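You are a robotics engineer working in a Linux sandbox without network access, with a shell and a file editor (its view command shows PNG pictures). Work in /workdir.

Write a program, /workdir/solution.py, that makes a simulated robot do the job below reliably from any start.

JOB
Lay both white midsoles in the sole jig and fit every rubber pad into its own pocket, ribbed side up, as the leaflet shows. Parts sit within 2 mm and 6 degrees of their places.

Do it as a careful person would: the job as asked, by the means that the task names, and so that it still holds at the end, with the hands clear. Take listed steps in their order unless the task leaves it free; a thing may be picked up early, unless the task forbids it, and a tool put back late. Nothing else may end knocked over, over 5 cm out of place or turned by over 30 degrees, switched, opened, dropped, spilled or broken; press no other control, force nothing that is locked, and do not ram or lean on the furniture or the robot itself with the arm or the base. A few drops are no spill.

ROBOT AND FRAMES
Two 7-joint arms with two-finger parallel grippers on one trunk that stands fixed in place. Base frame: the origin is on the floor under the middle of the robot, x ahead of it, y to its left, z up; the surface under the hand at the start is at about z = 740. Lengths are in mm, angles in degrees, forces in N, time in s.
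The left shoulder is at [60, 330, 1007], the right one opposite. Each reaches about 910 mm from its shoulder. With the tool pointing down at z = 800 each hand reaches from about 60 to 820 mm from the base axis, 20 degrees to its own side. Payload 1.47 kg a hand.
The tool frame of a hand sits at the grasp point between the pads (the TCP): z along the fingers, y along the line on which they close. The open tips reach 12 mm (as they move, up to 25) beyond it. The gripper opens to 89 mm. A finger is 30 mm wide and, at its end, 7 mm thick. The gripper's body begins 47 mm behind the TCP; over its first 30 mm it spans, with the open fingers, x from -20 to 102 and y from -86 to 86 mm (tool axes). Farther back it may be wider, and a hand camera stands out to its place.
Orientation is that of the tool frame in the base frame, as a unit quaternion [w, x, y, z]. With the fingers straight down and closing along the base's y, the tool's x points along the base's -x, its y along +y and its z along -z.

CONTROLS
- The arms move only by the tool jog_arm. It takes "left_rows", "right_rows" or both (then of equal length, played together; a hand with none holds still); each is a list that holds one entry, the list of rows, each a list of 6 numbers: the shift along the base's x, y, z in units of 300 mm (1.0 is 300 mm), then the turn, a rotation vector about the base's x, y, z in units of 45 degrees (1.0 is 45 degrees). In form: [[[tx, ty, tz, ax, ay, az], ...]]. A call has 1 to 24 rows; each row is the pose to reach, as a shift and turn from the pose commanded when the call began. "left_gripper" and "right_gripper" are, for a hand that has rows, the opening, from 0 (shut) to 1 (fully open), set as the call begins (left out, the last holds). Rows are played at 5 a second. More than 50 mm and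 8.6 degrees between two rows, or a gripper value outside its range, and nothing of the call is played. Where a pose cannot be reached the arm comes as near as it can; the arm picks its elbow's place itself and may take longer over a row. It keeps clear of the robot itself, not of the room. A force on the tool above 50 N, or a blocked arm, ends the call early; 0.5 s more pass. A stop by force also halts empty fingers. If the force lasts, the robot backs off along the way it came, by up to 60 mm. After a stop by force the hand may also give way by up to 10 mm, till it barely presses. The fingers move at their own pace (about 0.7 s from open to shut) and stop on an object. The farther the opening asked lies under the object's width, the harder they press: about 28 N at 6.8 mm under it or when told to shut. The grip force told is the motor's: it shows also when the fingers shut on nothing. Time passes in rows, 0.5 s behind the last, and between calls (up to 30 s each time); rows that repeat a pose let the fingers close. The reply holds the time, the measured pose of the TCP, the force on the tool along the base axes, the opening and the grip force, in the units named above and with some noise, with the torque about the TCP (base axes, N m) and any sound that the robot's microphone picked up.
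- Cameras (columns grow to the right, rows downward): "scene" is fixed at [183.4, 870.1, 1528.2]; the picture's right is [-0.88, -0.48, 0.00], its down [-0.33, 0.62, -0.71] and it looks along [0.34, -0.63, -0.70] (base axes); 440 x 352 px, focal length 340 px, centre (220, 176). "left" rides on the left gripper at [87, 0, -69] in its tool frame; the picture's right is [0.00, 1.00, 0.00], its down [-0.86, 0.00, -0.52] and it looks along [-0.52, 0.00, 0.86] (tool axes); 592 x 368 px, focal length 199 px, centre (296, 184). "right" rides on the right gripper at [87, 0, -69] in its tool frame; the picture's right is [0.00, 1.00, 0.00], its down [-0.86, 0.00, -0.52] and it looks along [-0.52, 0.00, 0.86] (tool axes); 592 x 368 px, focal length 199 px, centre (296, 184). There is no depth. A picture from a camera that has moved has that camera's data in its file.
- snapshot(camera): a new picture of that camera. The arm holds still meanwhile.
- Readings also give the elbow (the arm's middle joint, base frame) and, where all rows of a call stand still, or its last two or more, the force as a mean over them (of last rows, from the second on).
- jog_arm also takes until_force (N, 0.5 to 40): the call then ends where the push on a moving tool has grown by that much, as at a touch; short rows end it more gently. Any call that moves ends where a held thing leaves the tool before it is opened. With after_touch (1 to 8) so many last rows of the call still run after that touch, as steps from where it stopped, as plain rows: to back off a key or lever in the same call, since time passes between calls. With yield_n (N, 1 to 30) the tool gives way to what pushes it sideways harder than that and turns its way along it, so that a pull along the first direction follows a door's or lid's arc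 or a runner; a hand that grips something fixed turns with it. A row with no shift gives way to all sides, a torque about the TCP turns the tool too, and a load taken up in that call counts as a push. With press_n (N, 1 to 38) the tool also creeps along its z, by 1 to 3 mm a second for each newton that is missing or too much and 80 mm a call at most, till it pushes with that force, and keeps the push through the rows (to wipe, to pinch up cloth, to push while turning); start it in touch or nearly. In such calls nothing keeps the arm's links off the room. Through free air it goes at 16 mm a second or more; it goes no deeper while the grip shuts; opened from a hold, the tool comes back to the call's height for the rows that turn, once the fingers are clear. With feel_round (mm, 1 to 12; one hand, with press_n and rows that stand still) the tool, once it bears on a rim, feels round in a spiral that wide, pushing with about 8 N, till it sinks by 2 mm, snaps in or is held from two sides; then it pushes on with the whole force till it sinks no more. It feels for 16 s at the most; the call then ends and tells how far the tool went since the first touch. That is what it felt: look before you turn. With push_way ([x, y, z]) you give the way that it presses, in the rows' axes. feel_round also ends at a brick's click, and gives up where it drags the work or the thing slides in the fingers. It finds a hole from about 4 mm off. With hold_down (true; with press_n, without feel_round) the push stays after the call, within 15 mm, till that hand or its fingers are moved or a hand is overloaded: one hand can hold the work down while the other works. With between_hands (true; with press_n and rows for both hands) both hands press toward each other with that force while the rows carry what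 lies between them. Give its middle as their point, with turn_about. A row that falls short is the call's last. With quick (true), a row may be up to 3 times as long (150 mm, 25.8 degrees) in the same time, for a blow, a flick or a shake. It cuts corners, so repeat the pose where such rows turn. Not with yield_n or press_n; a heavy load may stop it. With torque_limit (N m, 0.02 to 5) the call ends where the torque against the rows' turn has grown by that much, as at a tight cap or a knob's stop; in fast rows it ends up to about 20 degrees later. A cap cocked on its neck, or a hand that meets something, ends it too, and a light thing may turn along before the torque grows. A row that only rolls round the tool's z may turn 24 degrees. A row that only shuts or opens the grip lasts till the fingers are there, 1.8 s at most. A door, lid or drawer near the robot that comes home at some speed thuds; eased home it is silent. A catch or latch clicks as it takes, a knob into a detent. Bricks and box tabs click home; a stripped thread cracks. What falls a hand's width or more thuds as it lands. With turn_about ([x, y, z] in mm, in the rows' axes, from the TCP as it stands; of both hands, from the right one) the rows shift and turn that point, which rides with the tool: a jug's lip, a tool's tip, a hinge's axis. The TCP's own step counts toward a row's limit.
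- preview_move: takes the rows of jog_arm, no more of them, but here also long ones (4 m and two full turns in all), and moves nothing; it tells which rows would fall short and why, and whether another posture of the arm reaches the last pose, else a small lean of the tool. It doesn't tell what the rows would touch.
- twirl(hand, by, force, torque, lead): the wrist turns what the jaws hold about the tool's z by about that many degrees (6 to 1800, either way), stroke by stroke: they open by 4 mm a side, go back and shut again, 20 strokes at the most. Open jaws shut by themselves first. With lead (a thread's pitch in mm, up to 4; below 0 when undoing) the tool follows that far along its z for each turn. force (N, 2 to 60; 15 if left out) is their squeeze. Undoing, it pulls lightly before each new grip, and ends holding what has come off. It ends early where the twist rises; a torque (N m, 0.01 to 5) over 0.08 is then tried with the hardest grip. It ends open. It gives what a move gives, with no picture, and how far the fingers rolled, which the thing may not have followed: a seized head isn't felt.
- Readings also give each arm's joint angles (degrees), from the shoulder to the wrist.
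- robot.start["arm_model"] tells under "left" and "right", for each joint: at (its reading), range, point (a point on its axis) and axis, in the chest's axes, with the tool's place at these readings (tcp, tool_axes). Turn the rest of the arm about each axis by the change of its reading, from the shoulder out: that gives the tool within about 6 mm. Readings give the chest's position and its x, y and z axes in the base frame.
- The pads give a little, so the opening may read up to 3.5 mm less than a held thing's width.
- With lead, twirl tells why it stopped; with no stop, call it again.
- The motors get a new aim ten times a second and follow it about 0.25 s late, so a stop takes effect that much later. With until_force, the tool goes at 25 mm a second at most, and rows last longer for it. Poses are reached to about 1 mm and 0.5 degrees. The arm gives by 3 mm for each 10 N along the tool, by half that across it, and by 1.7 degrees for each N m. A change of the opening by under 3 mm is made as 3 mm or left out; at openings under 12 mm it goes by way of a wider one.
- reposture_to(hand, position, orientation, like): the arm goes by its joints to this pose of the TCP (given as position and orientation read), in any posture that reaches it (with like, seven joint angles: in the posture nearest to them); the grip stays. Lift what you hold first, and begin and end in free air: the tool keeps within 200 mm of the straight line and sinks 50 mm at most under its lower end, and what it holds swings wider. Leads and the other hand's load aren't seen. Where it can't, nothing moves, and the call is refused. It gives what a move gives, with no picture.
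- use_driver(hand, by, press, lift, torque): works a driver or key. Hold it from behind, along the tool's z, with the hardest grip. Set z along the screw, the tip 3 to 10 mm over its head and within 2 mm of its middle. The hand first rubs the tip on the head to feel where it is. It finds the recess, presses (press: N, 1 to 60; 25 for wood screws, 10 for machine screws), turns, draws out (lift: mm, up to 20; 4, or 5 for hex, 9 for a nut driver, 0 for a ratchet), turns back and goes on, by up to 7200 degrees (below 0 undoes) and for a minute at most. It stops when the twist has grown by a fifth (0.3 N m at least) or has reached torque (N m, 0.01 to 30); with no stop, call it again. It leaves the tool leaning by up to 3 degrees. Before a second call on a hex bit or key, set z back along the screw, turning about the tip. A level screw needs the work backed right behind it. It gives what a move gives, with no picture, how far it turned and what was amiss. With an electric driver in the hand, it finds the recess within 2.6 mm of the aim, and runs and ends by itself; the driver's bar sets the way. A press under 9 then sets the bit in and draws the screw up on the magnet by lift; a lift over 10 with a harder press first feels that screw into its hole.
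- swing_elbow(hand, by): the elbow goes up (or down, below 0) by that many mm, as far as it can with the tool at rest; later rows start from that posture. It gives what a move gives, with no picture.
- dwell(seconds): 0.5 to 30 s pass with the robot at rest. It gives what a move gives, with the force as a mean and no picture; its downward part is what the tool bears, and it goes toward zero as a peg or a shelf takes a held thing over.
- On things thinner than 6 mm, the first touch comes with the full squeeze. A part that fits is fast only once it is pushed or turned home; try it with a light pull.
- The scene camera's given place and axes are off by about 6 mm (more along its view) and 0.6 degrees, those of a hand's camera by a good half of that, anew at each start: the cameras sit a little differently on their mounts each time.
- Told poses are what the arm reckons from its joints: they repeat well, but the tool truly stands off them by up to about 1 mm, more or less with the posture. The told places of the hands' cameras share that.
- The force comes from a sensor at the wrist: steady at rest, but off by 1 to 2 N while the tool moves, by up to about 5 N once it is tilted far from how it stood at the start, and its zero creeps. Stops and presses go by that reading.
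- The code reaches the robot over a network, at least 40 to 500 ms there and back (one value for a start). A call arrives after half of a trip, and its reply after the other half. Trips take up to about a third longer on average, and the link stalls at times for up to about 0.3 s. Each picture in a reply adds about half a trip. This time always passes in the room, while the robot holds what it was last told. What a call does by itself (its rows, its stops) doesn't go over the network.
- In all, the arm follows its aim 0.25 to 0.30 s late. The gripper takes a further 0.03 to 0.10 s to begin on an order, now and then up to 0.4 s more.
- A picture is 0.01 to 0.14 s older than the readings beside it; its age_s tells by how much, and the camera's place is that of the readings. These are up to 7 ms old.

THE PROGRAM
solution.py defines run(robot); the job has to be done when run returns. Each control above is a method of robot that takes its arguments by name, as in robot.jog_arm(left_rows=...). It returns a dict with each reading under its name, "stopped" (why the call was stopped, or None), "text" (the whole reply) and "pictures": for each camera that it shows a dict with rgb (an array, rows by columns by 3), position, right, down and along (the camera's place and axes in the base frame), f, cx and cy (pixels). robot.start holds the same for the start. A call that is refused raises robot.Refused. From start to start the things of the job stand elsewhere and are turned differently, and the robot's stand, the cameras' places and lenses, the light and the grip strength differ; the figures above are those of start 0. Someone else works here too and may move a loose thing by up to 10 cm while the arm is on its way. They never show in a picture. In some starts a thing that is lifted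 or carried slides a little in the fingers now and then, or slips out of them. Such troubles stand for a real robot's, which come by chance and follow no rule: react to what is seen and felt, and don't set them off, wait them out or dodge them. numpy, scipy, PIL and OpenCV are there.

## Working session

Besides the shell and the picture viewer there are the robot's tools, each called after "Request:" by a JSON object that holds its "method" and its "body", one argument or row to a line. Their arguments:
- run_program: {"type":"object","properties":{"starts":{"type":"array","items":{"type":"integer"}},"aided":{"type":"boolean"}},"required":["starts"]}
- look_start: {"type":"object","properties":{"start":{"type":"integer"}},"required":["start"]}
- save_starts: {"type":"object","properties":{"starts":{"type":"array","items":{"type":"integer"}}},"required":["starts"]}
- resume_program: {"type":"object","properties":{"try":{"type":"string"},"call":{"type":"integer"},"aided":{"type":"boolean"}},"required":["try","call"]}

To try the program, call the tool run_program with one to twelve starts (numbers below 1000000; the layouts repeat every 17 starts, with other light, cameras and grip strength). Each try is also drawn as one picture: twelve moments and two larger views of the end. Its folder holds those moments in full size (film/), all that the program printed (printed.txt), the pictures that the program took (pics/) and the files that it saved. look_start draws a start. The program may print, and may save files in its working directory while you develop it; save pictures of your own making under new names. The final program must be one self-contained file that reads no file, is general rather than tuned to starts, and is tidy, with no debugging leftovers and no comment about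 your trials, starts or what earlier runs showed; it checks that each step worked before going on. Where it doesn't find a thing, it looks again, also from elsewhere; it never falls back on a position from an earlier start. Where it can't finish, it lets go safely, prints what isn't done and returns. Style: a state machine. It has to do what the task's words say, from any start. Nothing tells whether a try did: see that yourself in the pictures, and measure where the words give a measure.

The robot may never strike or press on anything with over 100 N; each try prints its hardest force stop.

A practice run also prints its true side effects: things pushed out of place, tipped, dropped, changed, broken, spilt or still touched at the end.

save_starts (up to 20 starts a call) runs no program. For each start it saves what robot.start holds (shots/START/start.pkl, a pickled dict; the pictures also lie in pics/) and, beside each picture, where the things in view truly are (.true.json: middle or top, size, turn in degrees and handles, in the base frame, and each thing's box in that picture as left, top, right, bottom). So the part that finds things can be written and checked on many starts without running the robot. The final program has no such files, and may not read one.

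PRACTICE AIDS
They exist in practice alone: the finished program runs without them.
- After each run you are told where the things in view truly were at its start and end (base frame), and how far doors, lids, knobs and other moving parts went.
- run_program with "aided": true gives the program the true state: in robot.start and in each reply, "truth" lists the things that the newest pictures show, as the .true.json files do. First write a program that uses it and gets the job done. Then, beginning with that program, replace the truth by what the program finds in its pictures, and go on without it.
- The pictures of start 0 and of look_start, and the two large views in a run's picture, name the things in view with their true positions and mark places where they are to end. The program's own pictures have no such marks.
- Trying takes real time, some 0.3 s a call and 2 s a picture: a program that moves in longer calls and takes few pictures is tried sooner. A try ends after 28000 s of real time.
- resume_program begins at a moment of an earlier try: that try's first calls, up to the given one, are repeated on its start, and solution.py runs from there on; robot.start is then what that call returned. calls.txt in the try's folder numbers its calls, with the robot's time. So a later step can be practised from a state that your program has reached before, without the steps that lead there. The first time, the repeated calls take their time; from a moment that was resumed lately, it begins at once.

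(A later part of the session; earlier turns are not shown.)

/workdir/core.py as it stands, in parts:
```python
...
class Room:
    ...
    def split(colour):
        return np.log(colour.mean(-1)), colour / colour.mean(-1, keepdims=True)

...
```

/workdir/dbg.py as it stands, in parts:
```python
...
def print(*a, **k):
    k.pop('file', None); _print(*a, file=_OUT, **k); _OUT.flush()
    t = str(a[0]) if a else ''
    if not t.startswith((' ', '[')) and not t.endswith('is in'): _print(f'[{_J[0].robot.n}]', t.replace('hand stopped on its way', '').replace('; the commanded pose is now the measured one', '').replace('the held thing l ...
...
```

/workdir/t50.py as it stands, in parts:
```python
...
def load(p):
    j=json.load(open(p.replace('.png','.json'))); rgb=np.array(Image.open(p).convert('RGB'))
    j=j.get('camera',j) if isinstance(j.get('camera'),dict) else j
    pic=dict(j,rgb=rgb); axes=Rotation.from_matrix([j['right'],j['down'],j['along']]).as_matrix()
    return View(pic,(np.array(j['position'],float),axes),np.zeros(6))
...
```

Request:
{"method": "run_program", "body": {
  "starts": [2015,2016,2017,2018,2019,2020,2021,2022,2023,2024,2025,2026]
}}

```text
start 2015: the program ran to its end; ended at 744 s after 413 calls; force stops 0; side effects: none; picture: runs/038_start2015/film.png
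truly, at the start (base frame, mm): sole jig middle [590.0, -40.0, 753.0], turned -90.0 degrees; midsole middle [500.0, 165.0, 749.0], turned -89.0 degrees; heel pad middle [382.0, -54.0, 745.0], turned 137.0 degrees; arch plate middle [751.0, 392.0, 745.0], turned 56.0 degrees; inner ball pad middle [620.0, -305.0, 745.0], turned 174.0 degrees; outer ball pad middle [449.0, 308.0, 745.0], turned 49.0 degrees; flex pad middle [537.0, -397.0, 745.0], turned 38.0 degrees; toe pad middle [522.0, 274.0, 745.0], turned 104.0 degrees; midsole middle [586.0, -222.0, 749.0], turned -89.0 degrees; heel pad middle [920.0, -377.0, 745.0], turned 115.0 degrees; arch plate middle [433.0, -241.0, 745.0], turned -78.0 degrees; inner ball pad middle [640.0, 267.0, 745.0], turned -155.0 degrees; outer ball pad middle [801.0, -308.0, 745.0], turned -163.0 degrees; flex pad middle [381.0, 58.0, 745.0], turned 136.0 degrees; toe pad middle [407.0, -171.0, 745.0], turned -64.0 degrees
truly, at the end (base frame, mm): sole jig middle [590.0, -40.0, 753.0], turned -90.0 degrees; midsole middle [592.0, 14.0, 761.0], turned -90.0 degrees; heel pad middle [517.0, -95.0, 770.0], turned -91.0 degrees; arch plate middle [573.0, 20.0, 770.0], turned -90.0 degrees; inner ball pad middle [630.0, -4.0, 770.0], turned -91.0 degrees; outer ball pad middle [621.0, 33.0, 770.0], turned -91.0 degrees; flex pad middle [653.0, 14.0, 770.0], turned -90.0 degrees; toe pad middle [677.0, 14.0, 770.0], turned -90.0 degrees; midsole middle [593.0, -94.0, 761.0], turned -90.0 degrees; heel pad middle [516.0, 15.0, 770.0], turned -91.0 degrees; arch plate middle [574.0, -99.0, 770.0], turned -90.0 degrees; inner ball pad middle [631.0, -76.0, 770.0], turned -90.0 degrees; outer ball pad middle [622.0, -113.0, 770.0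], turned -90.0 degrees; flex pad middle [653.0, -95.0, 770.0], turned -90.0 degrees; toe pad middle [677.0, -94.0, 770.0], turned -90.0 degrees
sole -1 is in
sole +1 is in
arch +1 is in
arch -1 is in
heel -1 is in
locate: no heel where one was expected
heel +1 is in
outer -1 is in
outer +1 is in
inner -1 is in
inner +1 is in
toe -1 is in
toe +1 is in
flex -1 is in
flex +1 is in
inspect: the jig is no longer where it was
All parts are in their places.

start 2016: the program ran to its end; ended at 864 s after 474 calls; force stops 0; side effects: none; picture: runs/038_start2016/film.png
truly, at the start (base frame, mm): sole jig middle [590.0, 60.0, 753.0], turned -90.0 degrees; midsole middle [617.0, 249.0, 749.0], turned -100.0 degrees; heel pad middle [602.0, 455.0, 745.0], turned -129.0 degrees; arch plate middle [798.0, 444.0, 745.0], turned 53.0 degrees; inner ball pad middle [704.0, -151.0, 745.0], turned -149.0 degrees; outer ball pad middle [610.0, 385.0, 745.0], turned 59.0 degrees; flex pad middle [550.0, -326.0, 745.0], turned 0.0 degrees; toe pad middle [359.0, 426.0, 745.0], turned 128.0 degrees; midsole middle [541.0, -128.0, 749.0], turned -93.0 degrees; heel pad middle [657.0, -227.0, 745.0], turned 89.0 degrees; arch plate middle [470.0, -210.0, 745.0], turned -73.0 degrees; inner ball pad middle [693.0, 404.0, 745.0], turned -129.0 degrees; outer ball pad middle [802.0, -205.0, 745.0], turned -28.0 degrees; flex pad middle [778.0, 335.0, 745.0], turned 94.0 degrees; toe pad middle [442.0, -317.0, 745.0], turned 136.0 degrees
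truly, at the end (base frame, mm): sole jig middle [506.0, 61.0, 753.0], turned -92.0 degrees; midsole middle [510.0, 115.0, 761.0], turned -92.0 degrees; heel pad middle [434.0, 120.0, 770.0], turned -92.0 degrees; arch plate middle [491.0, 122.0, 770.0], turned -92.0 degrees; inner ball pad middle [547.0, 96.0, 770.0], turned -92.0 degrees; outer ball pad middle [540.0, 133.0, 770.0], turned -92.0 degrees; flex pad middle [571.0, 113.0, 770.0], turned -92.0 degrees; toe pad middle [594.0, 112.0, 770.0], turned -93.0 degrees; midsole middle [506.0, 7.0, 761.0], turned -92.0 degrees; heel pad middle [430.0, 8.0, 770.0], turned -92.0 degrees; arch plate middle [487.0, 3.0, 770.0], turned -91.0 degrees; inner ball pad middle [544.0, 24.0, 770.0], turned -92.0 degrees; outer ball pad middle [534.0, -13.0, 770.0], turned -91.0 degrees; flex pad middle [567.0, 5.0, 770.0], turned -92.0 degrees; toe pad middle [590.0, 5.0, 770.0], turned -91.0 degrees
calibrate: the jig is not where it was seen
sole -1 is in
sole +1 is in
arch +1 is in
arch -1 is in
heel -1 is in
heel +1 is in
outer +1 is in
outer -1 is in
inner +1 is in
inner -1 is in
toe +1 is in
toe -1 is in
insert: the flex does not go into its seat
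flex +1 is in
flex -1 is in
All parts are in their places.

start 2017: the program ran to its end; ended at 990 s after 466 calls; force stops 0; side effects: none; picture: runs/038_start2017/film.png
truly, at the start (base frame, mm): sole jig middle [590.0, -40.0, 753.0], turned -90.0 degrees; midsole middle [512.0, 182.0, 749.0], turned -85.0 degrees; heel pad middle [390.0, 42.0, 745.0], turned 60.0 degrees; arch plate middle [705.0, 132.0, 745.0], turned -124.0 degrees; inner ball pad middle [901.0, -300.0, 745.0], turned 122.0 degrees; outer ball pad middle [407.0, 271.0, 745.0], turned -10.0 degrees; flex pad middle [657.0, -422.0, 745.0], turned 9.0 degrees; toe pad middle [530.0, 353.0, 745.0], turned 120.0 degrees; midsole middle [508.0, -234.0, 749.0], turned -100.0 degrees; heel pad middle [506.0, -414.0, 745.0], turned 153.0 degrees; arch plate middle [470.0, -331.0, 745.0], turned -90.0 degrees; inner ball pad middle [803.0, 237.0, 745.0], turned 68.0 degrees; outer ball pad middle [664.0, -279.0, 745.0], turned 163.0 degrees; flex pad middle [702.0, 223.0, 745.0], turned -115.0 degrees; toe pad middle [339.0, -404.0, 745.0], turned -88.0 degrees; leaflet middle [889.0, -40.0, 873.0], turned -90.0 degrees
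truly, at the end (base frame, mm): sole jig middle [590.0, -40.0, 753.0], turned -90.0 degrees; midsole middle [593.0, 15.0, 761.0], turned -90.0 degrees; heel pad middle [517.0, 18.0, 770.0], turned -91.0 degrees; arch plate middle [574.0, 21.0, 770.0], turned -89.0 degrees; inner ball pad middle [631.0, -3.0, 770.0], turned -91.0 degrees; outer ball pad middle [622.0, 34.0, 770.0], turned -91.0 degrees; flex pad middle [654.0, 15.0, 770.0], turned -91.0 degrees; toe pad middle [677.0, 14.0, 770.0], turned -91.0 degrees; midsole middle [593.0, -94.0, 761.0], turned -90.0 degrees; heel pad middle [517.0, -95.0, 770.0], turned -91.0 degrees; arch plate middle [574.0, -99.0, 770.0], turned -90.0 degrees; inner ball pad middle [631.0, -77.0, 770.0], turned -90.0 degrees; outer ball pad middle [622.0, -113.0, 770.0], turned -90.0 degrees; flex pad middle [654.0, -94.0, 770.0], turned -91.0 degrees; toe pad middle [677.0, -94.0, 770.0], turned -90.0 degrees; leaflet middle [889.0, -40.0, 873.0], turned -90.0 degrees
aim: the sole has slid in the fingers
sole -1 is in
sole +1 is in
arch +1 is in
arch -1 is in
grip: the heel is not between the fingers as it should be
locate: no heel where one was expected
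heel -1 is in
heel +1 is in
outer +1 is in
outer -1 is in
inner +1 is in
inner -1 is in
toe +1 is in
toe -1 is in
flex +1 is in
flex -1 is in
All parts are in their places.

start 2018: the program ran to its end; ended at 939 s after 460 calls; force stops 0; side effects: none; picture: runs/038_start2018/film.png
truly, at the start (base frame, mm): sole jig middle [590.0, 10.0, 753.0], turned -90.0 degrees; midsole middle [604.0, 198.0, 749.0], turned -82.0 degrees; heel pad middle [395.0, 130.0, 745.0], turned 96.0 degrees; arch plate middle [711.0, 352.0, 745.0], turned -89.0 degrees; inner ball pad middle [360.0, -311.0, 745.0], turned -68.0 degrees; outer ball pad middle [466.0, 402.0, 745.0], turned 31.0 degrees; flex pad middle [638.0, -374.0, 745.0], turned -18.0 degrees; toe pad middle [524.0, 309.0, 745.0], turned -110.0 degrees; midsole middle [580.0, -173.0, 749.0], turned -84.0 degrees; heel pad middle [728.0, -320.0, 745.0], turned -109.0 degrees; arch plate middle [526.0, -327.0, 745.0], turned -88.0 degrees; inner ball pad middle [763.0, 281.0, 745.0], turned -68.0 degrees; outer ball pad middle [864.0, -382.0, 745.0], turned -16.0 degrees; flex pad middle [391.0, 371.0, 745.0], turned -55.0 degrees; toe pad middle [323.0, -185.0, 745.0], turned 177.0 degrees
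truly, at the end (base frame, mm): sole jig middle [590.0, 10.0, 753.0], turned -90.0 degrees; midsole middle [593.0, 63.0, 761.0], turned -90.0 degrees; heel pad middle [517.0, 65.0, 770.0], turned -90.0 degrees; arch plate middle [574.0, 69.0, 770.0], turned -90.0 degrees; inner ball pad middle [631.0, 46.0, 770.0], turned -90.0 degrees; outer ball pad middle [622.0, 83.0, 770.0], turned -90.0 degrees; flex pad middle [654.0, 64.0, 770.0], turned -90.0 degrees; toe pad middle [678.0, 63.0, 770.0], turned -91.0 degrees; midsole middle [593.0, -44.0, 761.0], turned -90.0 degrees; heel pad middle [517.0, -46.0, 770.0], turned -90.0 degrees; arch plate middle [573.0, -50.0, 770.0], turned -90.0 degrees; inner ball pad middle [630.0, -26.0, 770.0], turned -90.0 degrees; outer ball pad middle [621.0, -63.0, 770.0], turned -89.0 degrees; flex pad middle [654.0, -44.0, 770.0], turned -90.0 degrees; toe pad middle [677.0, -43.0, 770.0], turned -89.0 degrees
sole -1 is in
sole +1 is in
arch +1 is in
arch -1 is in
heel -1 is in
heel +1 is in
outer +1 is in
outer -1 is in
inner +1 is in
inner -1 is in
toe +1 is in
toe -1 is in
flex +1 is in
carry: the left hand stopped on its way (stopped in row 7 (left hand): the held thing left the tool; the commanded pose is now the measured one)
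grip: the flex is not between the fingers as it should be
locate: no flex where one was expected
flex -1 is in
All parts are in their places.

start 2019: the program ran to its end; ended at 829 s after 434 calls; force stops 0; side effects: none; picture: runs/038_start2019/film.png
truly, at the start (base frame, mm): sole jig middle [640.0, 10.0, 753.0], turned -90.0 degrees; midsole middle [546.0, 212.0, 749.0], turned -84.0 degrees; heel pad middle [769.0, 383.0, 745.0], turned -51.0 degrees; arch plate middle [580.0, 338.0, 745.0], turned 75.0 degrees; inner ball pad middle [903.0, -229.0, 745.0], turned -131.0 degrees; outer ball pad middle [476.0, 5.0, 745.0], turned 94.0 degrees; flex pad middle [734.0, -290.0, 745.0], turned 22.0 degrees; toe pad middle [582.0, 429.0, 745.0], turned -134.0 degrees; midsole middle [611.0, -184.0, 749.0], turned -87.0 degrees; heel pad middle [847.0, -368.0, 745.0], turned -169.0 degrees; arch plate middle [559.0, -268.0, 745.0], turned -67.0 degrees; inner ball pad middle [891.0, 371.0, 745.0], turned -25.0 degrees; outer ball pad middle [437.0, -357.0, 745.0], turned 147.0 degrees; flex pad middle [503.0, 353.0, 745.0], turned 118.0 degrees; toe pad middle [574.0, -346.0, 745.0], turned -153.0 degrees; leaflet middle [911.0, 45.0, 873.0], turned -83.0 degrees
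truly, at the end (base frame, mm): sole jig middle [640.0, 10.0, 753.0], turned -90.0 degrees; midsole middle [643.0, 64.0, 761.0], turned -90.0 degrees; heel pad middle [567.0, 65.0, 770.0], turned -90.0 degrees; arch plate middle [623.0, 69.0, 770.0], turned -90.0 degrees; inner ball pad middle [681.0, 46.0, 770.0], turned -91.0 degrees; outer ball pad middle [672.0, 82.0, 770.0], turned -90.0 degrees; flex pad middle [704.0, 65.0, 770.0], turned -90.0 degrees; toe pad middle [727.0, 63.0, 770.0], turned -91.0 degrees; midsole middle [643.0, -44.0, 761.0], turned -90.0 degrees; heel pad middle [567.0, -45.0, 770.0], turned -91.0 degrees; arch plate middle [624.0, -50.0, 770.0], turned -90.0 degrees; inner ball pad middle [681.0, -26.0, 770.0], turned -90.0 degrees; outer ball pad middle [672.0, -63.0, 770.0], turned -90.0 degrees; flex pad middle [704.0, -45.0, 770.0], turned -90.0 degrees; toe pad middle [728.0, -44.0, 770.0], turned -90.0 degrees; leaflet middle [911.0, 45.0, 873.0], turned -83.0 degrees
sole -1 is in
sole +1 is in
arch +1 is in
arch -1 is in
heel -1 is in
heel +1 is in
outer +1 is in
outer -1 is in
inner +1 is in
inner -1 is in
toe +1 is in
toe -1 is in
flex +1 is in
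flex -1 is in
All parts are in their places.

start 2020: the program ran to its end; ended at 823 s after 403 calls; force stops 0; side effects: none; picture: runs/038_start2020/film.png
truly, at the start (base frame, mm): sole jig middle [590.0, 60.0, 753.0], turned -90.0 degrees; midsole middle [607.0, 269.0, 749.0], turned -89.0 degrees; heel pad middle [571.0, 476.0, 745.0], turned 179.0 degrees; arch plate middle [878.0, 301.0, 745.0], turned -31.0 degrees; inner ball pad middle [674.0, -223.0, 745.0], turned -81.0 degrees; outer ball pad middle [582.0, 409.0, 745.0], turned 29.0 degrees; flex pad middle [570.0, -296.0, 745.0], turned 11.0 degrees; toe pad middle [321.0, 209.0, 745.0], turned 101.0 degrees; midsole middle [599.0, -138.0, 749.0], turned -93.0 degrees; heel pad middle [461.0, -343.0, 745.0], turned 93.0 degrees; arch plate middle [506.0, -236.0, 745.0], turned -89.0 degrees; inner ball pad middle [484.0, 362.0, 745.0], turned 119.0 degrees; outer ball pad middle [449.0, -160.0, 745.0], turned -37.0 degrees; flex pad middle [872.0, 370.0, 745.0], turned -20.0 degrees; toe pad middle [329.0, -25.0, 745.0], turned 131.0 degrees; leaflet middle [862.0, 7.0, 873.0], turned -92.0 degrees
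truly, at the end (base frame, mm): sole jig middle [590.0, 60.0, 753.0], turned -90.0 degrees; midsole middle [593.0, 114.0, 761.0], turned -90.0 degrees; heel pad middle [517.0, 116.0, 770.0], turned -90.0 degrees; arch plate middle [574.0, 119.0, 770.0], turned -90.0 degrees; inner ball pad middle [631.0, 96.0, 770.0], turned -90.0 degrees; outer ball pad middle [622.0, 133.0, 770.0], turned -90.0 degrees; flex pad middle [654.0, 114.0, 770.0], turned -90.0 degrees; toe pad middle [677.0, 113.0, 770.0], turned -91.0 degrees; midsole middle [592.0, 6.0, 761.0], turned -90.0 degrees; heel pad middle [516.0, 3.0, 770.0], turned -90.0 degrees; arch plate middle [572.0, 0.0, 770.0], turned -90.0 degrees; inner ball pad middle [629.0, 24.0, 770.0], turned -90.0 degrees; outer ball pad middle [620.0, -13.0, 770.0], turned -89.0 degrees; flex pad middle [652.0, 5.0, 770.0], turned -90.0 degrees; toe pad middle [676.0, 7.0, 770.0], turned -90.0 degrees; leaflet middle [862.0, 7.0, 873.0], turned -92.0 degrees
sole -1 is in
sole +1 is in
arch +1 is in
arch -1 is in
heel -1 is in
heel +1 is in
outer +1 is in
outer -1 is in
inner +1 is in
inner -1 is in
toe +1 is in
toe -1 is in
flex +1 is in
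flex -1 is in
All parts are in their places.

start 2021: the program ran to its end; ended at 975 s after 527 calls; force stops 0; side effects: none; picture: runs/038_start2021/film.png
truly, at the start (base frame, mm): sole jig middle [590.0, 60.0, 753.0], turned -90.0 degrees; midsole middle [557.0, 248.0, 749.0], turned -95.0 degrees; heel pad middle [648.0, 354.0, 745.0], turned 38.0 degrees; arch plate middle [342.0, 341.0, 745.0], turned 69.0 degrees; inner ball pad middle [599.0, -240.0, 745.0], turned -62.0 degrees; outer ball pad middle [665.0, 456.0, 745.0], turned 64.0 degrees; flex pad middle [649.0, -315.0, 745.0], turned 14.0 degrees; toe pad middle [514.0, 357.0, 745.0], turned 40.0 degrees; midsole middle [598.0, -136.0, 749.0], turned -82.0 degrees; heel pad middle [805.0, -278.0, 745.0], turned -45.0 degrees; arch plate middle [503.0, -228.0, 745.0], turned -75.0 degrees; inner ball pad middle [720.0, 392.0, 745.0], turned -152.0 degrees; outer ball pad middle [459.0, -326.0, 745.0], turned 24.0 degrees; flex pad middle [540.0, 438.0, 745.0], turned 91.0 degrees; toe pad middle [358.0, -15.0, 745.0], turned -8.0 degrees
truly, at the end (base frame, mm): sole jig middle [592.0, 61.0, 753.0], turned -89.0 degrees; midsole middle [594.0, 116.0, 761.0], turned -90.0 degrees; heel pad middle [519.0, 118.0, 770.0], turned -90.0 degrees; arch plate middle [575.0, 122.0, 770.0], turned -90.0 degrees; inner ball pad middle [632.0, 99.0, 770.0], turned -90.0 degrees; outer ball pad middle [623.0, 136.0, 770.0], turned -92.0 degrees; flex pad middle [655.0, 117.0, 770.0], turned -91.0 degrees; toe pad middle [678.0, 117.0, 770.0], turned -90.0 degrees; midsole middle [595.0, 6.0, 761.0], turned -89.0 degrees; heel pad middle [519.0, 4.0, 770.0], turned -89.0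 degrees; arch plate middle [576.0, 0.0, 770.0], turned -89.0 degrees; inner ball pad middle [632.0, 24.0, 770.0], turned -89.0 degrees; outer ball pad middle [624.0, -13.0, 770.0], turned -89.0 degrees; flex pad middle [656.0, 6.0, 770.0], turned -89.0 degrees; toe pad middle [679.0, 7.0, 770.0], turned -89.0 degrees
sole +1 is in
carry: the left hand stopped on its way (stopped in row 8 (left hand): the held thing left the tool; the commanded pose is now the measured one)
sole -1 is in
arch -1 is in
insert: the arch does not go into its seat
arch +1 is in
heel +1 is in
carry: the left hand stopped on its way (stopped in row 9 (left hand): the held thing left the tool; the commanded pose is now the measured one)
heel -1 is in
outer -1 is in
outer +1 is in
inner -1 is in
inner +1 is in
toe -1 is in
aim: the toe has slid in the fingers
toe +1 is in
flex -1 is in
flex +1 is in
All parts are in their places.

start 2022: the program ran to its end; ended at 710 s after 395 calls; force stops 0; side effects: none; picture: runs/038_start2022/film.png
truly, at the start (base frame, mm): sole jig middle [590.0, 60.0, 753.0], turned -90.0 degrees; midsole middle [580.0, 253.0, 749.0], turned -92.0 degrees; heel pad middle [588.0, 436.0, 745.0], turned 133.0 degrees; arch plate middle [481.0, 372.0, 745.0], turned 122.0 degrees; inner ball pad middle [682.0, -243.0, 745.0], turned 102.0 degrees; outer ball pad middle [439.0, 268.0, 745.0], turned 82.0 degrees; flex pad middle [500.0, -269.0, 745.0], turned 41.0 degrees; toe pad middle [810.0, 387.0, 745.0], turned 11.0 degrees; midsole middle [616.0, -120.0, 749.0], turned -94.0 degrees; heel pad middle [387.0, -153.0, 745.0], turned 69.0 degrees; arch plate middle [392.0, -221.0, 745.0], turned -115.0 degrees; inner ball pad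 middle [709.0, 389.0, 745.0], turned 86.0 degrees; outer ball pad middle [756.0, -270.0, 745.0], turned 23.0 degrees; flex pad middle [379.0, 484.0, 745.0], turned -146.0 degrees; toe pad middle [843.0, -177.0, 745.0], turned 172.0 degrees; leaflet middle [866.0, 87.0, 873.0], turned -97.0 degrees
truly, at the end (base frame, mm): sole jig middle [590.0, 60.0, 753.0], turned -90.0 degrees; midsole middle [593.0, 114.0, 761.0], turned -90.0 degrees; heel pad middle [517.0, 115.0, 770.0], turned -90.0 degrees; arch plate middle [574.0, 120.0, 770.0], turned -90.0 degrees; inner ball pad middle [631.0, 96.0, 770.0], turned -90.0 degrees; outer ball pad middle [623.0, 133.0, 770.0], turned -90.0 degrees; flex pad middle [654.0, 114.0, 770.0], turned -90.0 degrees; toe pad middle [678.0, 114.0, 770.0], turned -90.0 degrees; midsole middle [593.0, 6.0, 761.0], turned -90.0 degrees; heel pad middle [518.0, 4.0, 770.0], turned -90.0 degrees; arch plate middle [574.0, 0.0, 770.0], turned -90.0 degrees; inner ball pad middle [631.0, 23.0, 770.0], turned -90.0 degrees; outer ball pad middle [623.0, -14.0, 770.0], turned -89.0 degrees; flex pad middle [654.0, 5.0, 770.0], turned -90.0 degrees; toe pad middle [677.0, 6.0, 770.0], turned -90.0 degrees; leaflet middle [866.0, 87.0, 873.0], turned -97.0 degrees
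sole -1 is in
sole +1 is in
arch +1 is in
arch -1 is in
heel -1 is in
heel +1 is in
outer +1 is in
outer -1 is in
inner +1 is in
inner -1 is in
toe +1 is in
toe -1 is in
flex +1 is in
flex -1 is in
All parts are in their places.

start 2023: the program ran to its end; ended at 1184 s after 557 calls; force stops 0; side effects: none; picture: runs/038_start2023/film.png
truly, at the start (base frame, mm): sole jig middle [590.0, 160.0, 753.0], turned -90.0 degrees; midsole middle [596.0, 399.0, 749.0], turned -91.0 degrees; heel pad middle [743.0, 335.0, 745.0], turned 177.0 degrees; arch plate middle [451.0, 467.0, 745.0], turned -98.0 degrees; inner ball pad middle [855.0, -191.0, 745.0], turned -113.0 degrees; outer ball pad middle [522.0, 590.0, 745.0], turned 97.0 degrees; flex pad middle [681.0, -231.0, 745.0], turned 11.0 degrees; toe pad middle [536.0, 523.0, 745.0], turned -37.0 degrees; midsole middle [615.0, -32.0, 749.0], turned -97.0 degrees; heel pad middle [706.0, -142.0, 745.0], turned -112.0 degrees; arch plate middle [457.0, -59.0, 745.0], turned -91.0 degrees; inner ball pad middle [750.0, 405.0, 745.0], turned 122.0 degrees; outer ball pad middle [778.0, -110.0, 745.0], turned 101.0 degrees; flex pad middle [322.0, 522.0, 745.0], turned 160.0 degrees; toe pad middle [485.0, -160.0, 745.0], turned 137.0 degrees
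truly, at the end (base frame, mm): sole jig middle [590.0, 160.0, 753.0], turned -90.0 degrees; midsole middle [593.0, 214.0, 761.0], turned -90.0 degrees; heel pad middle [517.0, 217.0, 770.0], turned -91.0 degrees; arch plate middle [574.0, 220.0, 770.0], turned -90.0 degrees; inner ball pad middle [631.0, 197.0, 770.0], turned -91.0 degrees; outer ball pad middle [623.0, 234.0, 770.0], turned -90.0 degrees; flex pad middle [654.0, 215.0, 770.0], turned -91.0 degrees; toe pad middle [678.0, 214.0, 770.0], turned -91.0 degrees; midsole middle [593.0, 105.0, 761.0], turned -89.0 degrees; heel pad middle [518.0, 102.0, 770.0], turned -90.0 degrees; arch plate middle [575.0, 98.0, 770.0], turned -89.0 degrees; inner ball pad middle [632.0, 123.0, 770.0], turned -89.0 degrees; outer ball pad middle [623.0, 86.0, 770.0], turned -89.0 degrees; flex pad middle [654.0, 105.0, 770.0], turned -89.0 degrees; toe pad middle [678.0, 106.0, 770.0], turned -89.0 degrees
carry: the left hand stopped on its way (stopped in row 3 (left hand): the held thing left the tool; the commanded pose is now the measured one)
sole -1 is in
carry: the left hand stopped on its way (stopped in row 9 (left hand): the held thing left the tool; the commanded pose is now the measured one)
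carry: the left hand stopped on its way (stopped in row 3 (left hand): the held thing left the tool; the commanded pose is now the measured one)
approach: the sole is no longer where it was
sole +1 is in
arch +1 is in
arch -1 is in
heel -1 is in
insert: the left hand stopped on its way (stopped in row 3 (left hand): the held thing left the tool; the commanded pose is now the measured one)
heel +1 is in
outer +1 is in
outer -1 is in
aim: the inner has slid in the fingers
inner +1 is in
inner -1 is in
toe +1 is in
toe -1 is in
flex +1 is in
carry: the left hand stopped on its way (stopped in row 5 (left hand): the held thing left the tool; the commanded pose is now the measured one)
insert: the grip on the flex has changed
flex -1 is in
All parts are in their places.

start 2024: the program ran to its end; ended at 986 s after 468 calls; force stops 0; side effects: none; picture: runs/038_start2024/film.png
truly, at the start (base frame, mm): sole jig middle [590.0, 10.0, 753.0], turned -90.0 degrees; midsole middle [562.0, 200.0, 749.0], turned -79.0 degrees; heel pad middle [715.0, 206.0, 745.0], turned -13.0 degrees; arch plate middle [702.0, 308.0, 745.0], turned 170.0 degrees; inner ball pad middle [619.0, -333.0, 745.0], turned -120.0 degrees; outer ball pad middle [597.0, 344.0, 745.0], turned 62.0 degrees; flex pad middle [704.0, -361.0, 745.0], turned 23.0 degrees; toe pad middle [363.0, 187.0, 745.0], turned 69.0 degrees; midsole middle [611.0, -176.0, 749.0], turned -95.0 degrees; heel pad middle [765.0, -276.0, 745.0], turned 96.0 degrees; arch plate middle [550.0, -283.0, 745.0], turned -58.0 degrees; inner ball pad middle [442.0, 354.0, 745.0], turned -91.0 degrees; outer ball pad middle [755.0, -11.0, 745.0], turned 160.0 degrees; flex pad middle [768.0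, 319.0, 745.0], turned -79.0 degrees; toe pad middle [889.0, -348.0, 745.0], turned 83.0 degrees
truly, at the end (base frame, mm): sole jig middle [507.0, -15.0, 753.0], turned -90.0 degrees; midsole middle [511.0, 39.0, 761.0], turned -90.0 degrees; heel pad middle [434.0, 41.0, 770.0], turned -90.0 degrees; arch plate middle [491.0, 45.0, 770.0], turned -89.0 degrees; inner ball pad middle [549.0, 21.0, 770.0], turned -90.0 degrees; outer ball pad middle [539.0, 58.0, 770.0], turned -90.0 degrees; flex pad middle [572.0, 40.0, 770.0], turned -90.0 degrees; toe pad middle [594.0, 40.0, 770.0], turned -90.0 degrees; midsole middle [510.0, -69.0, 761.0], turned -90.0 degrees; heel pad middle [434.0, -71.0, 770.0], turned -90.0 degrees; arch plate middle [491.0, -74.0, 770.0], turned -90.0 degrees; inner ball pad middle [548.0, -51.0, 770.0], turned -90.0 degrees; outer ball pad middle [540.0, -88.0, 770.0], turned -90.0 degrees; flex pad middle [571.0, -69.0, 770.0], turned -90.0 degrees; toe pad middle [594.0, -69.0, 770.0], turned -91.0 degrees
aim: the jig is no longer where it was
lay_down: something lies in the way
sole -1 is in
sole +1 is in
carry: the left hand stopped on its way (stopped in row 10 (left hand): the held thing left the tool; the commanded pose is now the measured one)
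arch +1 is in
arch -1 is in
heel -1 is in
heel +1 is in
outer +1 is in
outer -1 is in
inner +1 is in
inner -1 is in
toe +1 is in
toe -1 is in
flex +1 is in
carry: the left hand stopped on its way (stopped in row 16 (left hand): the held thing left the tool; the commanded pose is now the measured one)
flex -1 is in
All parts are in their places.

start 2025: the program ran to its end; ended at 713 s after 402 calls; force stops 0; side effects: none; picture: runs/038_start2025/film.png
truly, at the start (base frame, mm): sole jig middle [590.0, 110.0, 753.0], turned -90.0 degrees; midsole middle [590.0, 302.0, 749.0], turned -93.0 degrees; heel pad middle [636.0, 399.0, 745.0], turned 22.0 degrees; arch plate middle [522.0, 514.0, 745.0], turned -96.0 degrees; inner ball pad middle [380.0, 127.0, 745.0], turned 28.0 degrees; outer ball pad middle [743.0, 338.0, 745.0], turned -128.0 degrees; flex pad middle [563.0, -281.0, 745.0], turned -7.0 degrees; toe pad middle [600.0, 543.0, 745.0], turned 37.0 degrees; midsole middle [478.0, -93.0, 749.0], turned -89.0 degrees; heel pad middle [409.0, -247.0, 745.0], turned -34.0 degrees; arch plate middle [635.0, -131.0, 745.0], turned -57.0 degrees; inner ball pad middle [750.0, 424.0, 745.0], turned 42.0 degrees; outer ball pad middle [757.0, -160.0, 745.0], turned 38.0 degrees; flex pad middle [327.0, 282.0, 745.0], turned 147.0 degrees; toe pad middle [893.0, -174.0, 745.0], turned -143.0 degrees
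truly, at the end (base frame, mm): sole jig middle [590.0, 110.0, 753.0], turned -90.0 degrees; midsole middle [593.0, 164.0, 761.0], turned -90.0 degrees; heel pad middle [517.0, 166.0, 770.0], turned -90.0 degrees; arch plate middle [574.0, 170.0, 770.0], turned -90.0 degrees; inner ball pad middle [630.0, 146.0, 770.0], turned -91.0 degrees; outer ball pad middle [622.0, 183.0, 770.0], turned -90.0 degrees; flex pad middle [654.0, 164.0, 770.0], turned -90.0 degrees; toe pad middle [677.0, 163.0, 770.0], turned -91.0 degrees; midsole middle [592.0, 56.0, 761.0], turned -90.0 degrees; heel pad middle [515.0, 55.0, 770.0], turned -90.0 degrees; arch plate middle [572.0, 51.0, 770.0], turned -90.0 degrees; inner ball pad middle [629.0, 74.0, 770.0], turned -90.0 degrees; outer ball pad middle [620.0, 37.0, 770.0], turned -89.0 degrees; flex pad middle [652.0, 56.0, 770.0], turned -90.0 degrees; toe pad middle [676.0, 57.0, 770.0], turned -90.0 degrees
sole +1 is in
sole -1 is in
arch -1 is in
arch +1 is in
heel +1 is in
approach: the heel is no longer where it was
locate: no heel where one was expected
heel -1 is in
outer -1 is in
outer +1 is in
inner -1 is in
inner +1 is in
toe +1 is in
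toe -1 is in
flex +1 is in
flex -1 is in
All parts are in their places.

start 2026: the program ran to its end; ended at 923 s after 494 calls; force stops 0; side effects: none; picture: runs/038_start2026/film.png
truly, at the start (base frame, mm): sole jig middle [590.0, 160.0, 753.0], turned -90.0 degrees; midsole middle [608.0, 340.0, 749.0], turned -94.0 degrees; heel pad middle [595.0, 474.0, 745.0], turned 156.0 degrees; arch plate middle [489.0, 475.0, 745.0], turned 17.0 degrees; inner ball pad middle [812.0, -92.0, 745.0], turned 128.0 degrees; outer ball pad middle [355.0, 389.0, 745.0], turned 25.0 degrees; flex pad middle [710.0, -132.0, 745.0], turned 2.0 degrees; toe pad middle [613.0, 601.0, 745.0], turned 69.0 degrees; midsole middle [497.0, -30.0, 749.0], turned -86.0 degrees; heel pad middle [713.0, -208.0, 745.0], turned -59.0 degrees; arch plate middle [494.0, -136.0, 745.0], turned -95.0 degrees; inner ball pad middle [448.0, 589.0, 745.0], turned -67.0 degrees; outer ball pad middle [425.0, -147.0, 745.0], turned 134.0 degrees; flex pad middle [785.0, 516.0, 745.0], turned 152.0 degrees; toe pad middle [608.0, -170.0, 745.0], turned -93.0 degrees
truly, at the end (base frame, mm): sole jig middle [590.0, 160.0, 753.0], turned -90.0 degrees; midsole middle [593.0, 214.0, 761.0], turned -90.0 degrees; heel pad middle [517.0, 216.0, 770.0], turned -90.0 degrees; arch plate middle [574.0, 220.0, 770.0], turned -90.0 degrees; inner ball pad middle [631.0, 196.0, 770.0], turned -91.0 degrees; outer ball pad middle [622.0, 233.0, 770.0], turned -90.0 degrees; flex pad middle [654.0, 214.0, 770.0], turned -90.0 degrees; toe pad middle [677.0, 213.0, 770.0], turned -90.0 degrees; midsole middle [593.0, 105.0, 761.0], turned -90.0 degrees; heel pad middle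 [518.0, 103.0, 770.0], turned -90.0 degrees; arch plate middle [575.0, 99.0, 770.0], turned -90.0 degrees; inner ball pad middle [631.0, 124.0, 770.0], turned -90.0 degrees; outer ball pad middle [622.0, 87.0, 770.0], turned -89.0 degrees; flex pad middle [654.0, 105.0, 770.0], turned -90.0 degrees; toe pad middle [678.0, 106.0, 770.0], turned -90.0 degrees
carry: the left hand stopped on its way (stopped in row 7 (left hand): the held thing left the tool; the commanded pose is now the measured one)
sole +1 is in
sole -1 is in
arch -1 is in
arch +1 is in
heel +1 is in
aim: the heel has slid in the fingers
heel -1 is in
outer -1 is in
carry: the left hand stopped on its way (stopped in row 6 (left hand): the held thing left the tool; the commanded pose is now the measured one)
outer +1 is in
inner -1 is in
inner +1 is in
toe -1 is in
toe +1 is in
flex -1 is in
flex +1 is in
All parts are in their places.
```

View /workdir/runs/038_start2015/film.png

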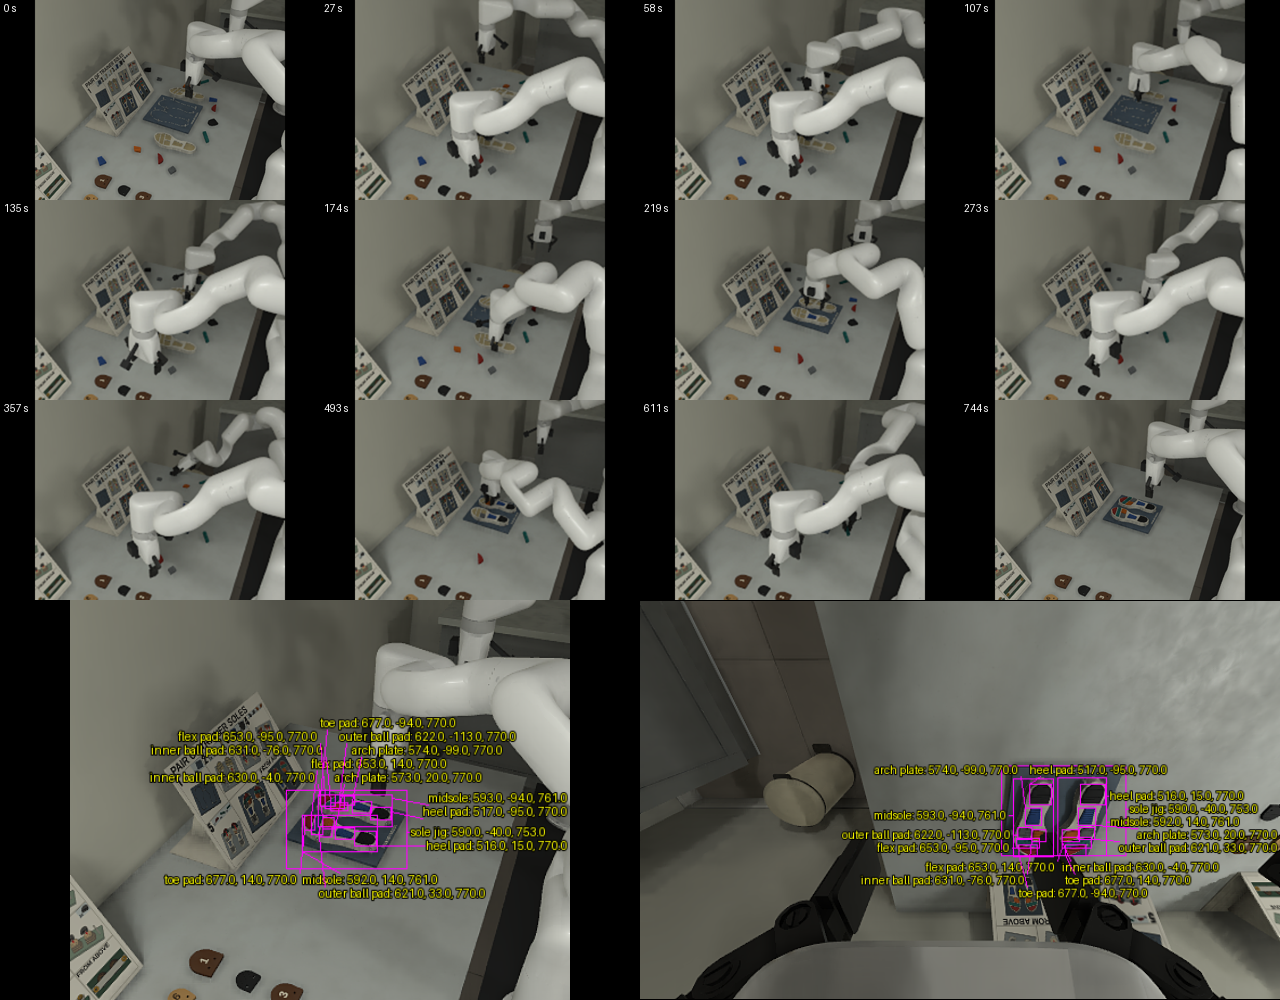

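```bash
cd /workdir && ls runs/038_start2015 runs/038_start2015/film; ls runs/038_start2015/pics | tail -30; tail -40 runs/038_start2015/calls.txt | cut -c1-150; cat mos.py
```

```text
runs/038_start2015:
calls.txt
film
film.png
pics
printed.txt
solution.py

runs/038_start2015/film:
00_0s.png
01_27s.png
02_58s.png
03_107s.png
04_135s.png
05_174s.png
06_219s.png
07_273s.png
08_357s.png
09_493s.png
10_611s.png
11_744s.png
410_right.json
410_right.png
415_right.json
415_right.png
419_right.json
419_right.png
428_right.json
428_right.png
430_right.json
430_right.png
436_left.json
436_left.png
438_left.json
438_left.png
440_left.json
440_left.png
442_left.json
442_left.png
446_right.json
446_right.png
448_right.json
448_right.png
450_right.json
450_right.png
452_right.json
452_right.png
455_right.json
455_right.png
457_right.json
457_right.png
374 661.0 s snapshot
375 662.3 s jog_arm
376 664.4 s jog_arm
377 665.8 s jog_arm
378 666.8 s jog_arm
379 668.4 s jog_arm
380 671.9 s jog_arm
381 672.9 s jog_arm
382 674.0 s jog_arm
383 674.0 s snapshot
384 676.1 s jog_arm
385 676.2 s snapshot
386 677.3 s jog_arm
387 681.3 s jog_arm
388 685.9 s jog_arm
389 688.0 s jog_arm
390 688.0 s snapshot
391 690.9 s jog_arm
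392 690.9 s snapshot
393 694.2 s jog_arm
394 694.2 s snapshot
395 697.1 s jog_arm
396 697.2 s snapshot
397 699.4 s jog_arm
398 704.1 s jog_arm
399 705.3 s jog_arm
400 705.3 s snapshot
401 708.4 s jog_arm
402 708.5 s snapshot
403 711.7 s jog_arm
404 711.8 s snapshot
405 714.6 s jog_arm
406 714.7 s snapshot
407 730.5 s jog_arm
408 730.5 s snapshot
409 732.8 s jog_arm
410 732.9 s snapshot
411 736.9 s jog_arm
412 740.3 s jog_arm
413 743.9 s jog_arm
import sys,glob,cv2,numpy as np,json
d=sys.argv[1]; ims=[]
for n in sys.argv[2:]:
    p=glob.glob(f'runs/{d}/pics/{int(n):03d}_*.png')[0]; im=np.clip(cv2.imread(p)*1.4,0,255).astype(np.uint8)[:300,66:526].copy()
    cv2.putText(im,f"{n} {json.load(open(p[:-3]+'json'))['position']}",(5,15),0,0.45,(0,255,255),1); ims.append(im)
while len(ims)%3: ims.append(ims[0]*0)
cv2.imwrite('m1.png',np.vstack([np.hstack(ims[i:i+3]) for i in range(0,len(ims),3)]))
```

```bash
cd /workdir && python mos.py 038_start2015 428 430 455 457 && python - <<'E'
import json
for n in (428,430,455,457):
    d=json.load(open(f'/workdir/runs/038_start2015/pics/{n}_right.json')); print(n,{k:d[k] for k in d if k in('position','right','down','along','age_s')})
E
```

```text
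428 {'position': [632.8, 99.2, 894.6], 'right': [0.9709, 0.2392, 0.0017], 'down': [0.2035, -0.8298, 0.5196], 'along': [0.1257, -0.5042, -0.8543], 'age_s': 0.022}
430 {'position': [589.6, 69.2, 919.1], 'right': [0.9986, 0.0528, 0.003], 'down': [0.0435, -0.852, 0.5217], 'along': [0.03, -0.5209, -0.8531], 'age_s': 0.021}
455 {'position': [543.9, 40.1, 918.7], 'right': [0.4611, 0.8873, -0.0016], 'down': [0.7594, -0.3938, 0.5179], 'along': [0.4589, -0.24, -0.8555], 'age_s': 0.026}
457 {'position': [548.9, -60.3, 918.9], 'right': [0.5897, 0.8077, -0.0007], 'down': [0.6888, -0.5025, 0.5226], 'along': [0.4217, -0.3086, -0.8526], 'age_s': 0.015}
```

View /workdir/m1.png

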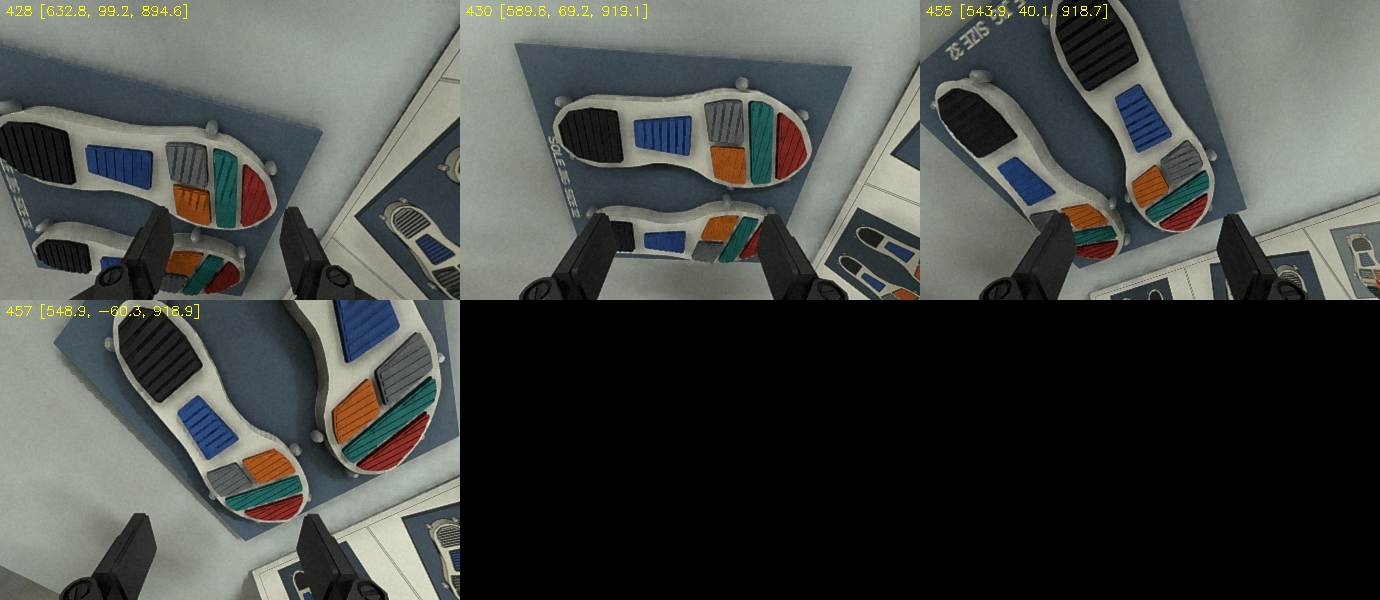

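```bash
cd /workdir && cat > t60.py <<'E'
import pickle,glob,numpy as np,collections
from core import *
Q=collections.defaultdict(list)
for d in sorted(glob.glob('runs/03[0-7]_*/log.pkl')+glob.glob('runs/02[5-9]_*/log.pkl')):
    try: L=pickle.load(open(d,'rb'))
    except Exception as e: continue
    for l in L:
        if l['kind']=='fit' and l['who']=='refit_sole':
            Q[l['state'],l['part'] if l['state']!='inspect' else ''].append((round(l['fit'][1],2),d.split('/')[1],l['shot'],l['fit'][2]))
for k,v in sorted(Q.items()):
    v.sort(); print(k,len(v),'med',v[len(v)//2][0],[(x[0],x[1][:3]+x[1][9:],x[2]) for x in v[:4]])
E
python t60.py | cut -c1-220; du -sh runs
```

```text
('aim', 'arch') 72 med 0.95 [(0.85, '035110', 43), (0.86, '02618', 31), (0.86, '03132', 73), (0.87, '02618', 36)]
('aim', 'flex') 72 med 0.97 [(0.78, '02818', 99), (0.9, '035109', 121), (0.91, '035112', 93), (0.92, '02826', 94)]
('aim', 'heel') 72 med 0.97 [(0.9, '02622', 55), (0.92, '02622', 46), (0.93, '02619', 46), (0.94, '03132', 88)]
('aim', 'inner') 72 med 0.97 [(0.86, '02618', 75), (0.9, '035110', 82), (0.91, '037117', 72), (0.91, '037119', 84)]
('aim', 'outer') 71 med 0.98 [(0.92, '02618', 51), (0.93, '02622', 68), (0.95, '03130', 58), (0.96, '02620', 62)]
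('aim', 'sole') 32 med 0.98 [(0.84, '037119', 26), (0.93, '02621', 26), (0.93, '02628', 26), (0.94, '035110', 38)]
('aim', 'toe') 71 med 0.96 [(0.89, '02618', 92), (0.91, '02818', 94), (0.91, '035114', 115), (0.92, '02623', 89)]
('check', 'arch') 72 med 0.97 [(0.88, '02618', 37), (0.88, '03237', 64), (0.89, '02618', 32), (0.89, '03132', 74)]
('check', 'flex') 72 med 0.97 [(0.82, '02818', 100), (0.86, '03132', 158), (0.89, '02824', 93), (0.9, '02826', 95)]
('check', 'heel') 72 med 0.99 [(0.92, '02622', 56), (0.94, '02622', 47), (0.95, '02619', 47), (0.95, '03132', 89)]
('check', 'inner') 72 med 0.97 [(0.91, '02618', 76), (0.92, '02818', 74), (0.93, '03234', 129), (0.93, '03235', 103)]
('check', 'outer') 71 med 0.98 [(0.82, '03133', 76), (0.86, '03237', 79), (0.9, '02622', 69), (0.92, '02618', 52)]
('check', 'sole') 72 med 0.98 [(0.86, '035110', 33), (0.87, '02618', 21), (0.88, '02818', 31), (0.89, '035110', 39)]
('check', 'toe') 72 med 0.97 [(0.9, '02622', 89), (0.9, '03132', 134), (0.91, '02513', 21), (0.91, '02827', 77)]
('inspect', '') 504 med 0.98 [(0.69, '037118', 125), (0.72, '03133', 127), (0.72, '03133', 127), (0.72, '03133', 127)]
8.5G	runs
```

```bash
cd /workdir && cat > t61.py <<'E'
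import json,pickle,numpy as np
for s in range(17):
    best=None
    for c in ['scene','left','right']:
        T=json.load(open(f'shots/{s}/pics/000_{c}.true.json'))['things']
        if best is None or len(T)>len(best): best=T
    j=[t for t in best if t['name']=='sole jig'][0]
    o=f"{s} jig {j['centre'][:2]} {j['yaw']} "
    for k in ('midsole','heel pad','arch plate'):
        o+=f" {k} "+str([tuple(int(v) for v in np.array(t['centre'][:2])-j['centre'][:2]) for t in best if t['name']==k])
    print(o)
print(best[2])
E
python t61.py | cut -c1-400
```

```text
0 jig [590.0, 160.0] -90.0  midsole [(6, 239), (25, -192)] heel pad [(153, 175), (116, -302)] arch plate [(-139, 307), (-133, -219)]
1 jig [590.0, 10.0] -90.0  midsole [(-28, 190), (21, -186)] heel pad [(125, 196), (175, -286)] arch plate [(112, 298), (-40, -293)]
2 jig [590.0, 110.0] -90.0  midsole [(0, 192), (-112, -203)] heel pad [(46, 289), (-181, -357)] arch plate [(-68, 404), (45, -242)]
3 jig [590.0, 160.0] -90.0  midsole [(18, 180), (-93, -190)] heel pad [(5, 314), (123, -368)] arch plate [(-101, 315), (-96, -296)]
4 jig [590.0, -40.0] -90.0  midsole [(4, 237), (0, -184)] heel pad [(232, 422), (180, -385)] arch plate [(89, 354), (-166, -241)]
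5 jig [590.0, -40.0] -90.0  midsole [(-62, 218), (-41, -186)] heel pad [(64, 303), (283, -350)] arch plate [(177, 417), (-77, -324)]
6 jig [627.0, 130.0] -174.0  midsole [(-303, 201), (-25, -216)] heel pad [(36, 306), (169, -345)] arch plate [(138, 282), (-186, -244)]
7 jig [590.0, 10.0] -90.0  midsole [(46, 183), (30, -195)] heel pad [(-33, 298), (-109, -365)] arch plate [(-50, 423), (-16, -284)]
8 jig [640.0, 60.0] -90.0  midsole [(38, 193), (-159, -189)] heel pad [(-158, 267), (-236, -302)] arch plate [(-25, 398), (-71, -312)]
9 jig [590.0, -40.0] -90.0  midsole [(-90, 205), (-4, -182)] heel pad [(-208, -14), (330, -337)] arch plate [(161, 432), (-157, -201)]
10 jig [590.0, 60.0] -90.0  midsole [(27, 189), (-49, -188)] heel pad [(12, 395), (67, -287)] arch plate [(208, 384), (-120, -270)]
11 jig [590.0, -40.0] -90.0  midsole [(-78, 222), (-82, -194)] heel pad [(-200, 82), (-84, -374)] arch plate [(115, 172), (-120, -291)]
12 jig [590.0, 10.0] -90.0  midsole [(14, 188), (-10, -183)] heel pad [(-195, 120), (138, -330)] arch plate [(121, 342), (-64, -336)]
13 jig [640.0, 10.0] -90.0  midsole [(-94, 202), (-29, -194)] heel pad [(129, 373), (207, -378)] arch plate [(-60, 328), (-81, -278)]
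14 jig [590.0, 60.0] -90.0  midsole [(17, 209), (9, -198)] heel pad [(-19, 416), (-129, -403)] arch plate [(288, 241), (-84, -296)]
15 jig [590.0, 60.0] -90.0  midsole [(-33, 188), (8, -196)] heel pad [(58, 294), (215, -338)] arch plate [(-248, 281), (-87, -288)]
16 jig [590.0, 60.0] -90.0  midsole [(-10, 193), (26, -180)] heel pad [(-2, 376), (-203, -213)] arch plate [(-109, 312), (-198, -281)]
{'name': 'heel pad', 'centre': [588.0, 436.0, 745.0], 'size': [43.0, 46.0, 10.0], 'yaw': 133.0, 'tilt': 0, 'foot_top_z': [740.0, 750.0], 'box': [146, 249, 168, 268]}
```

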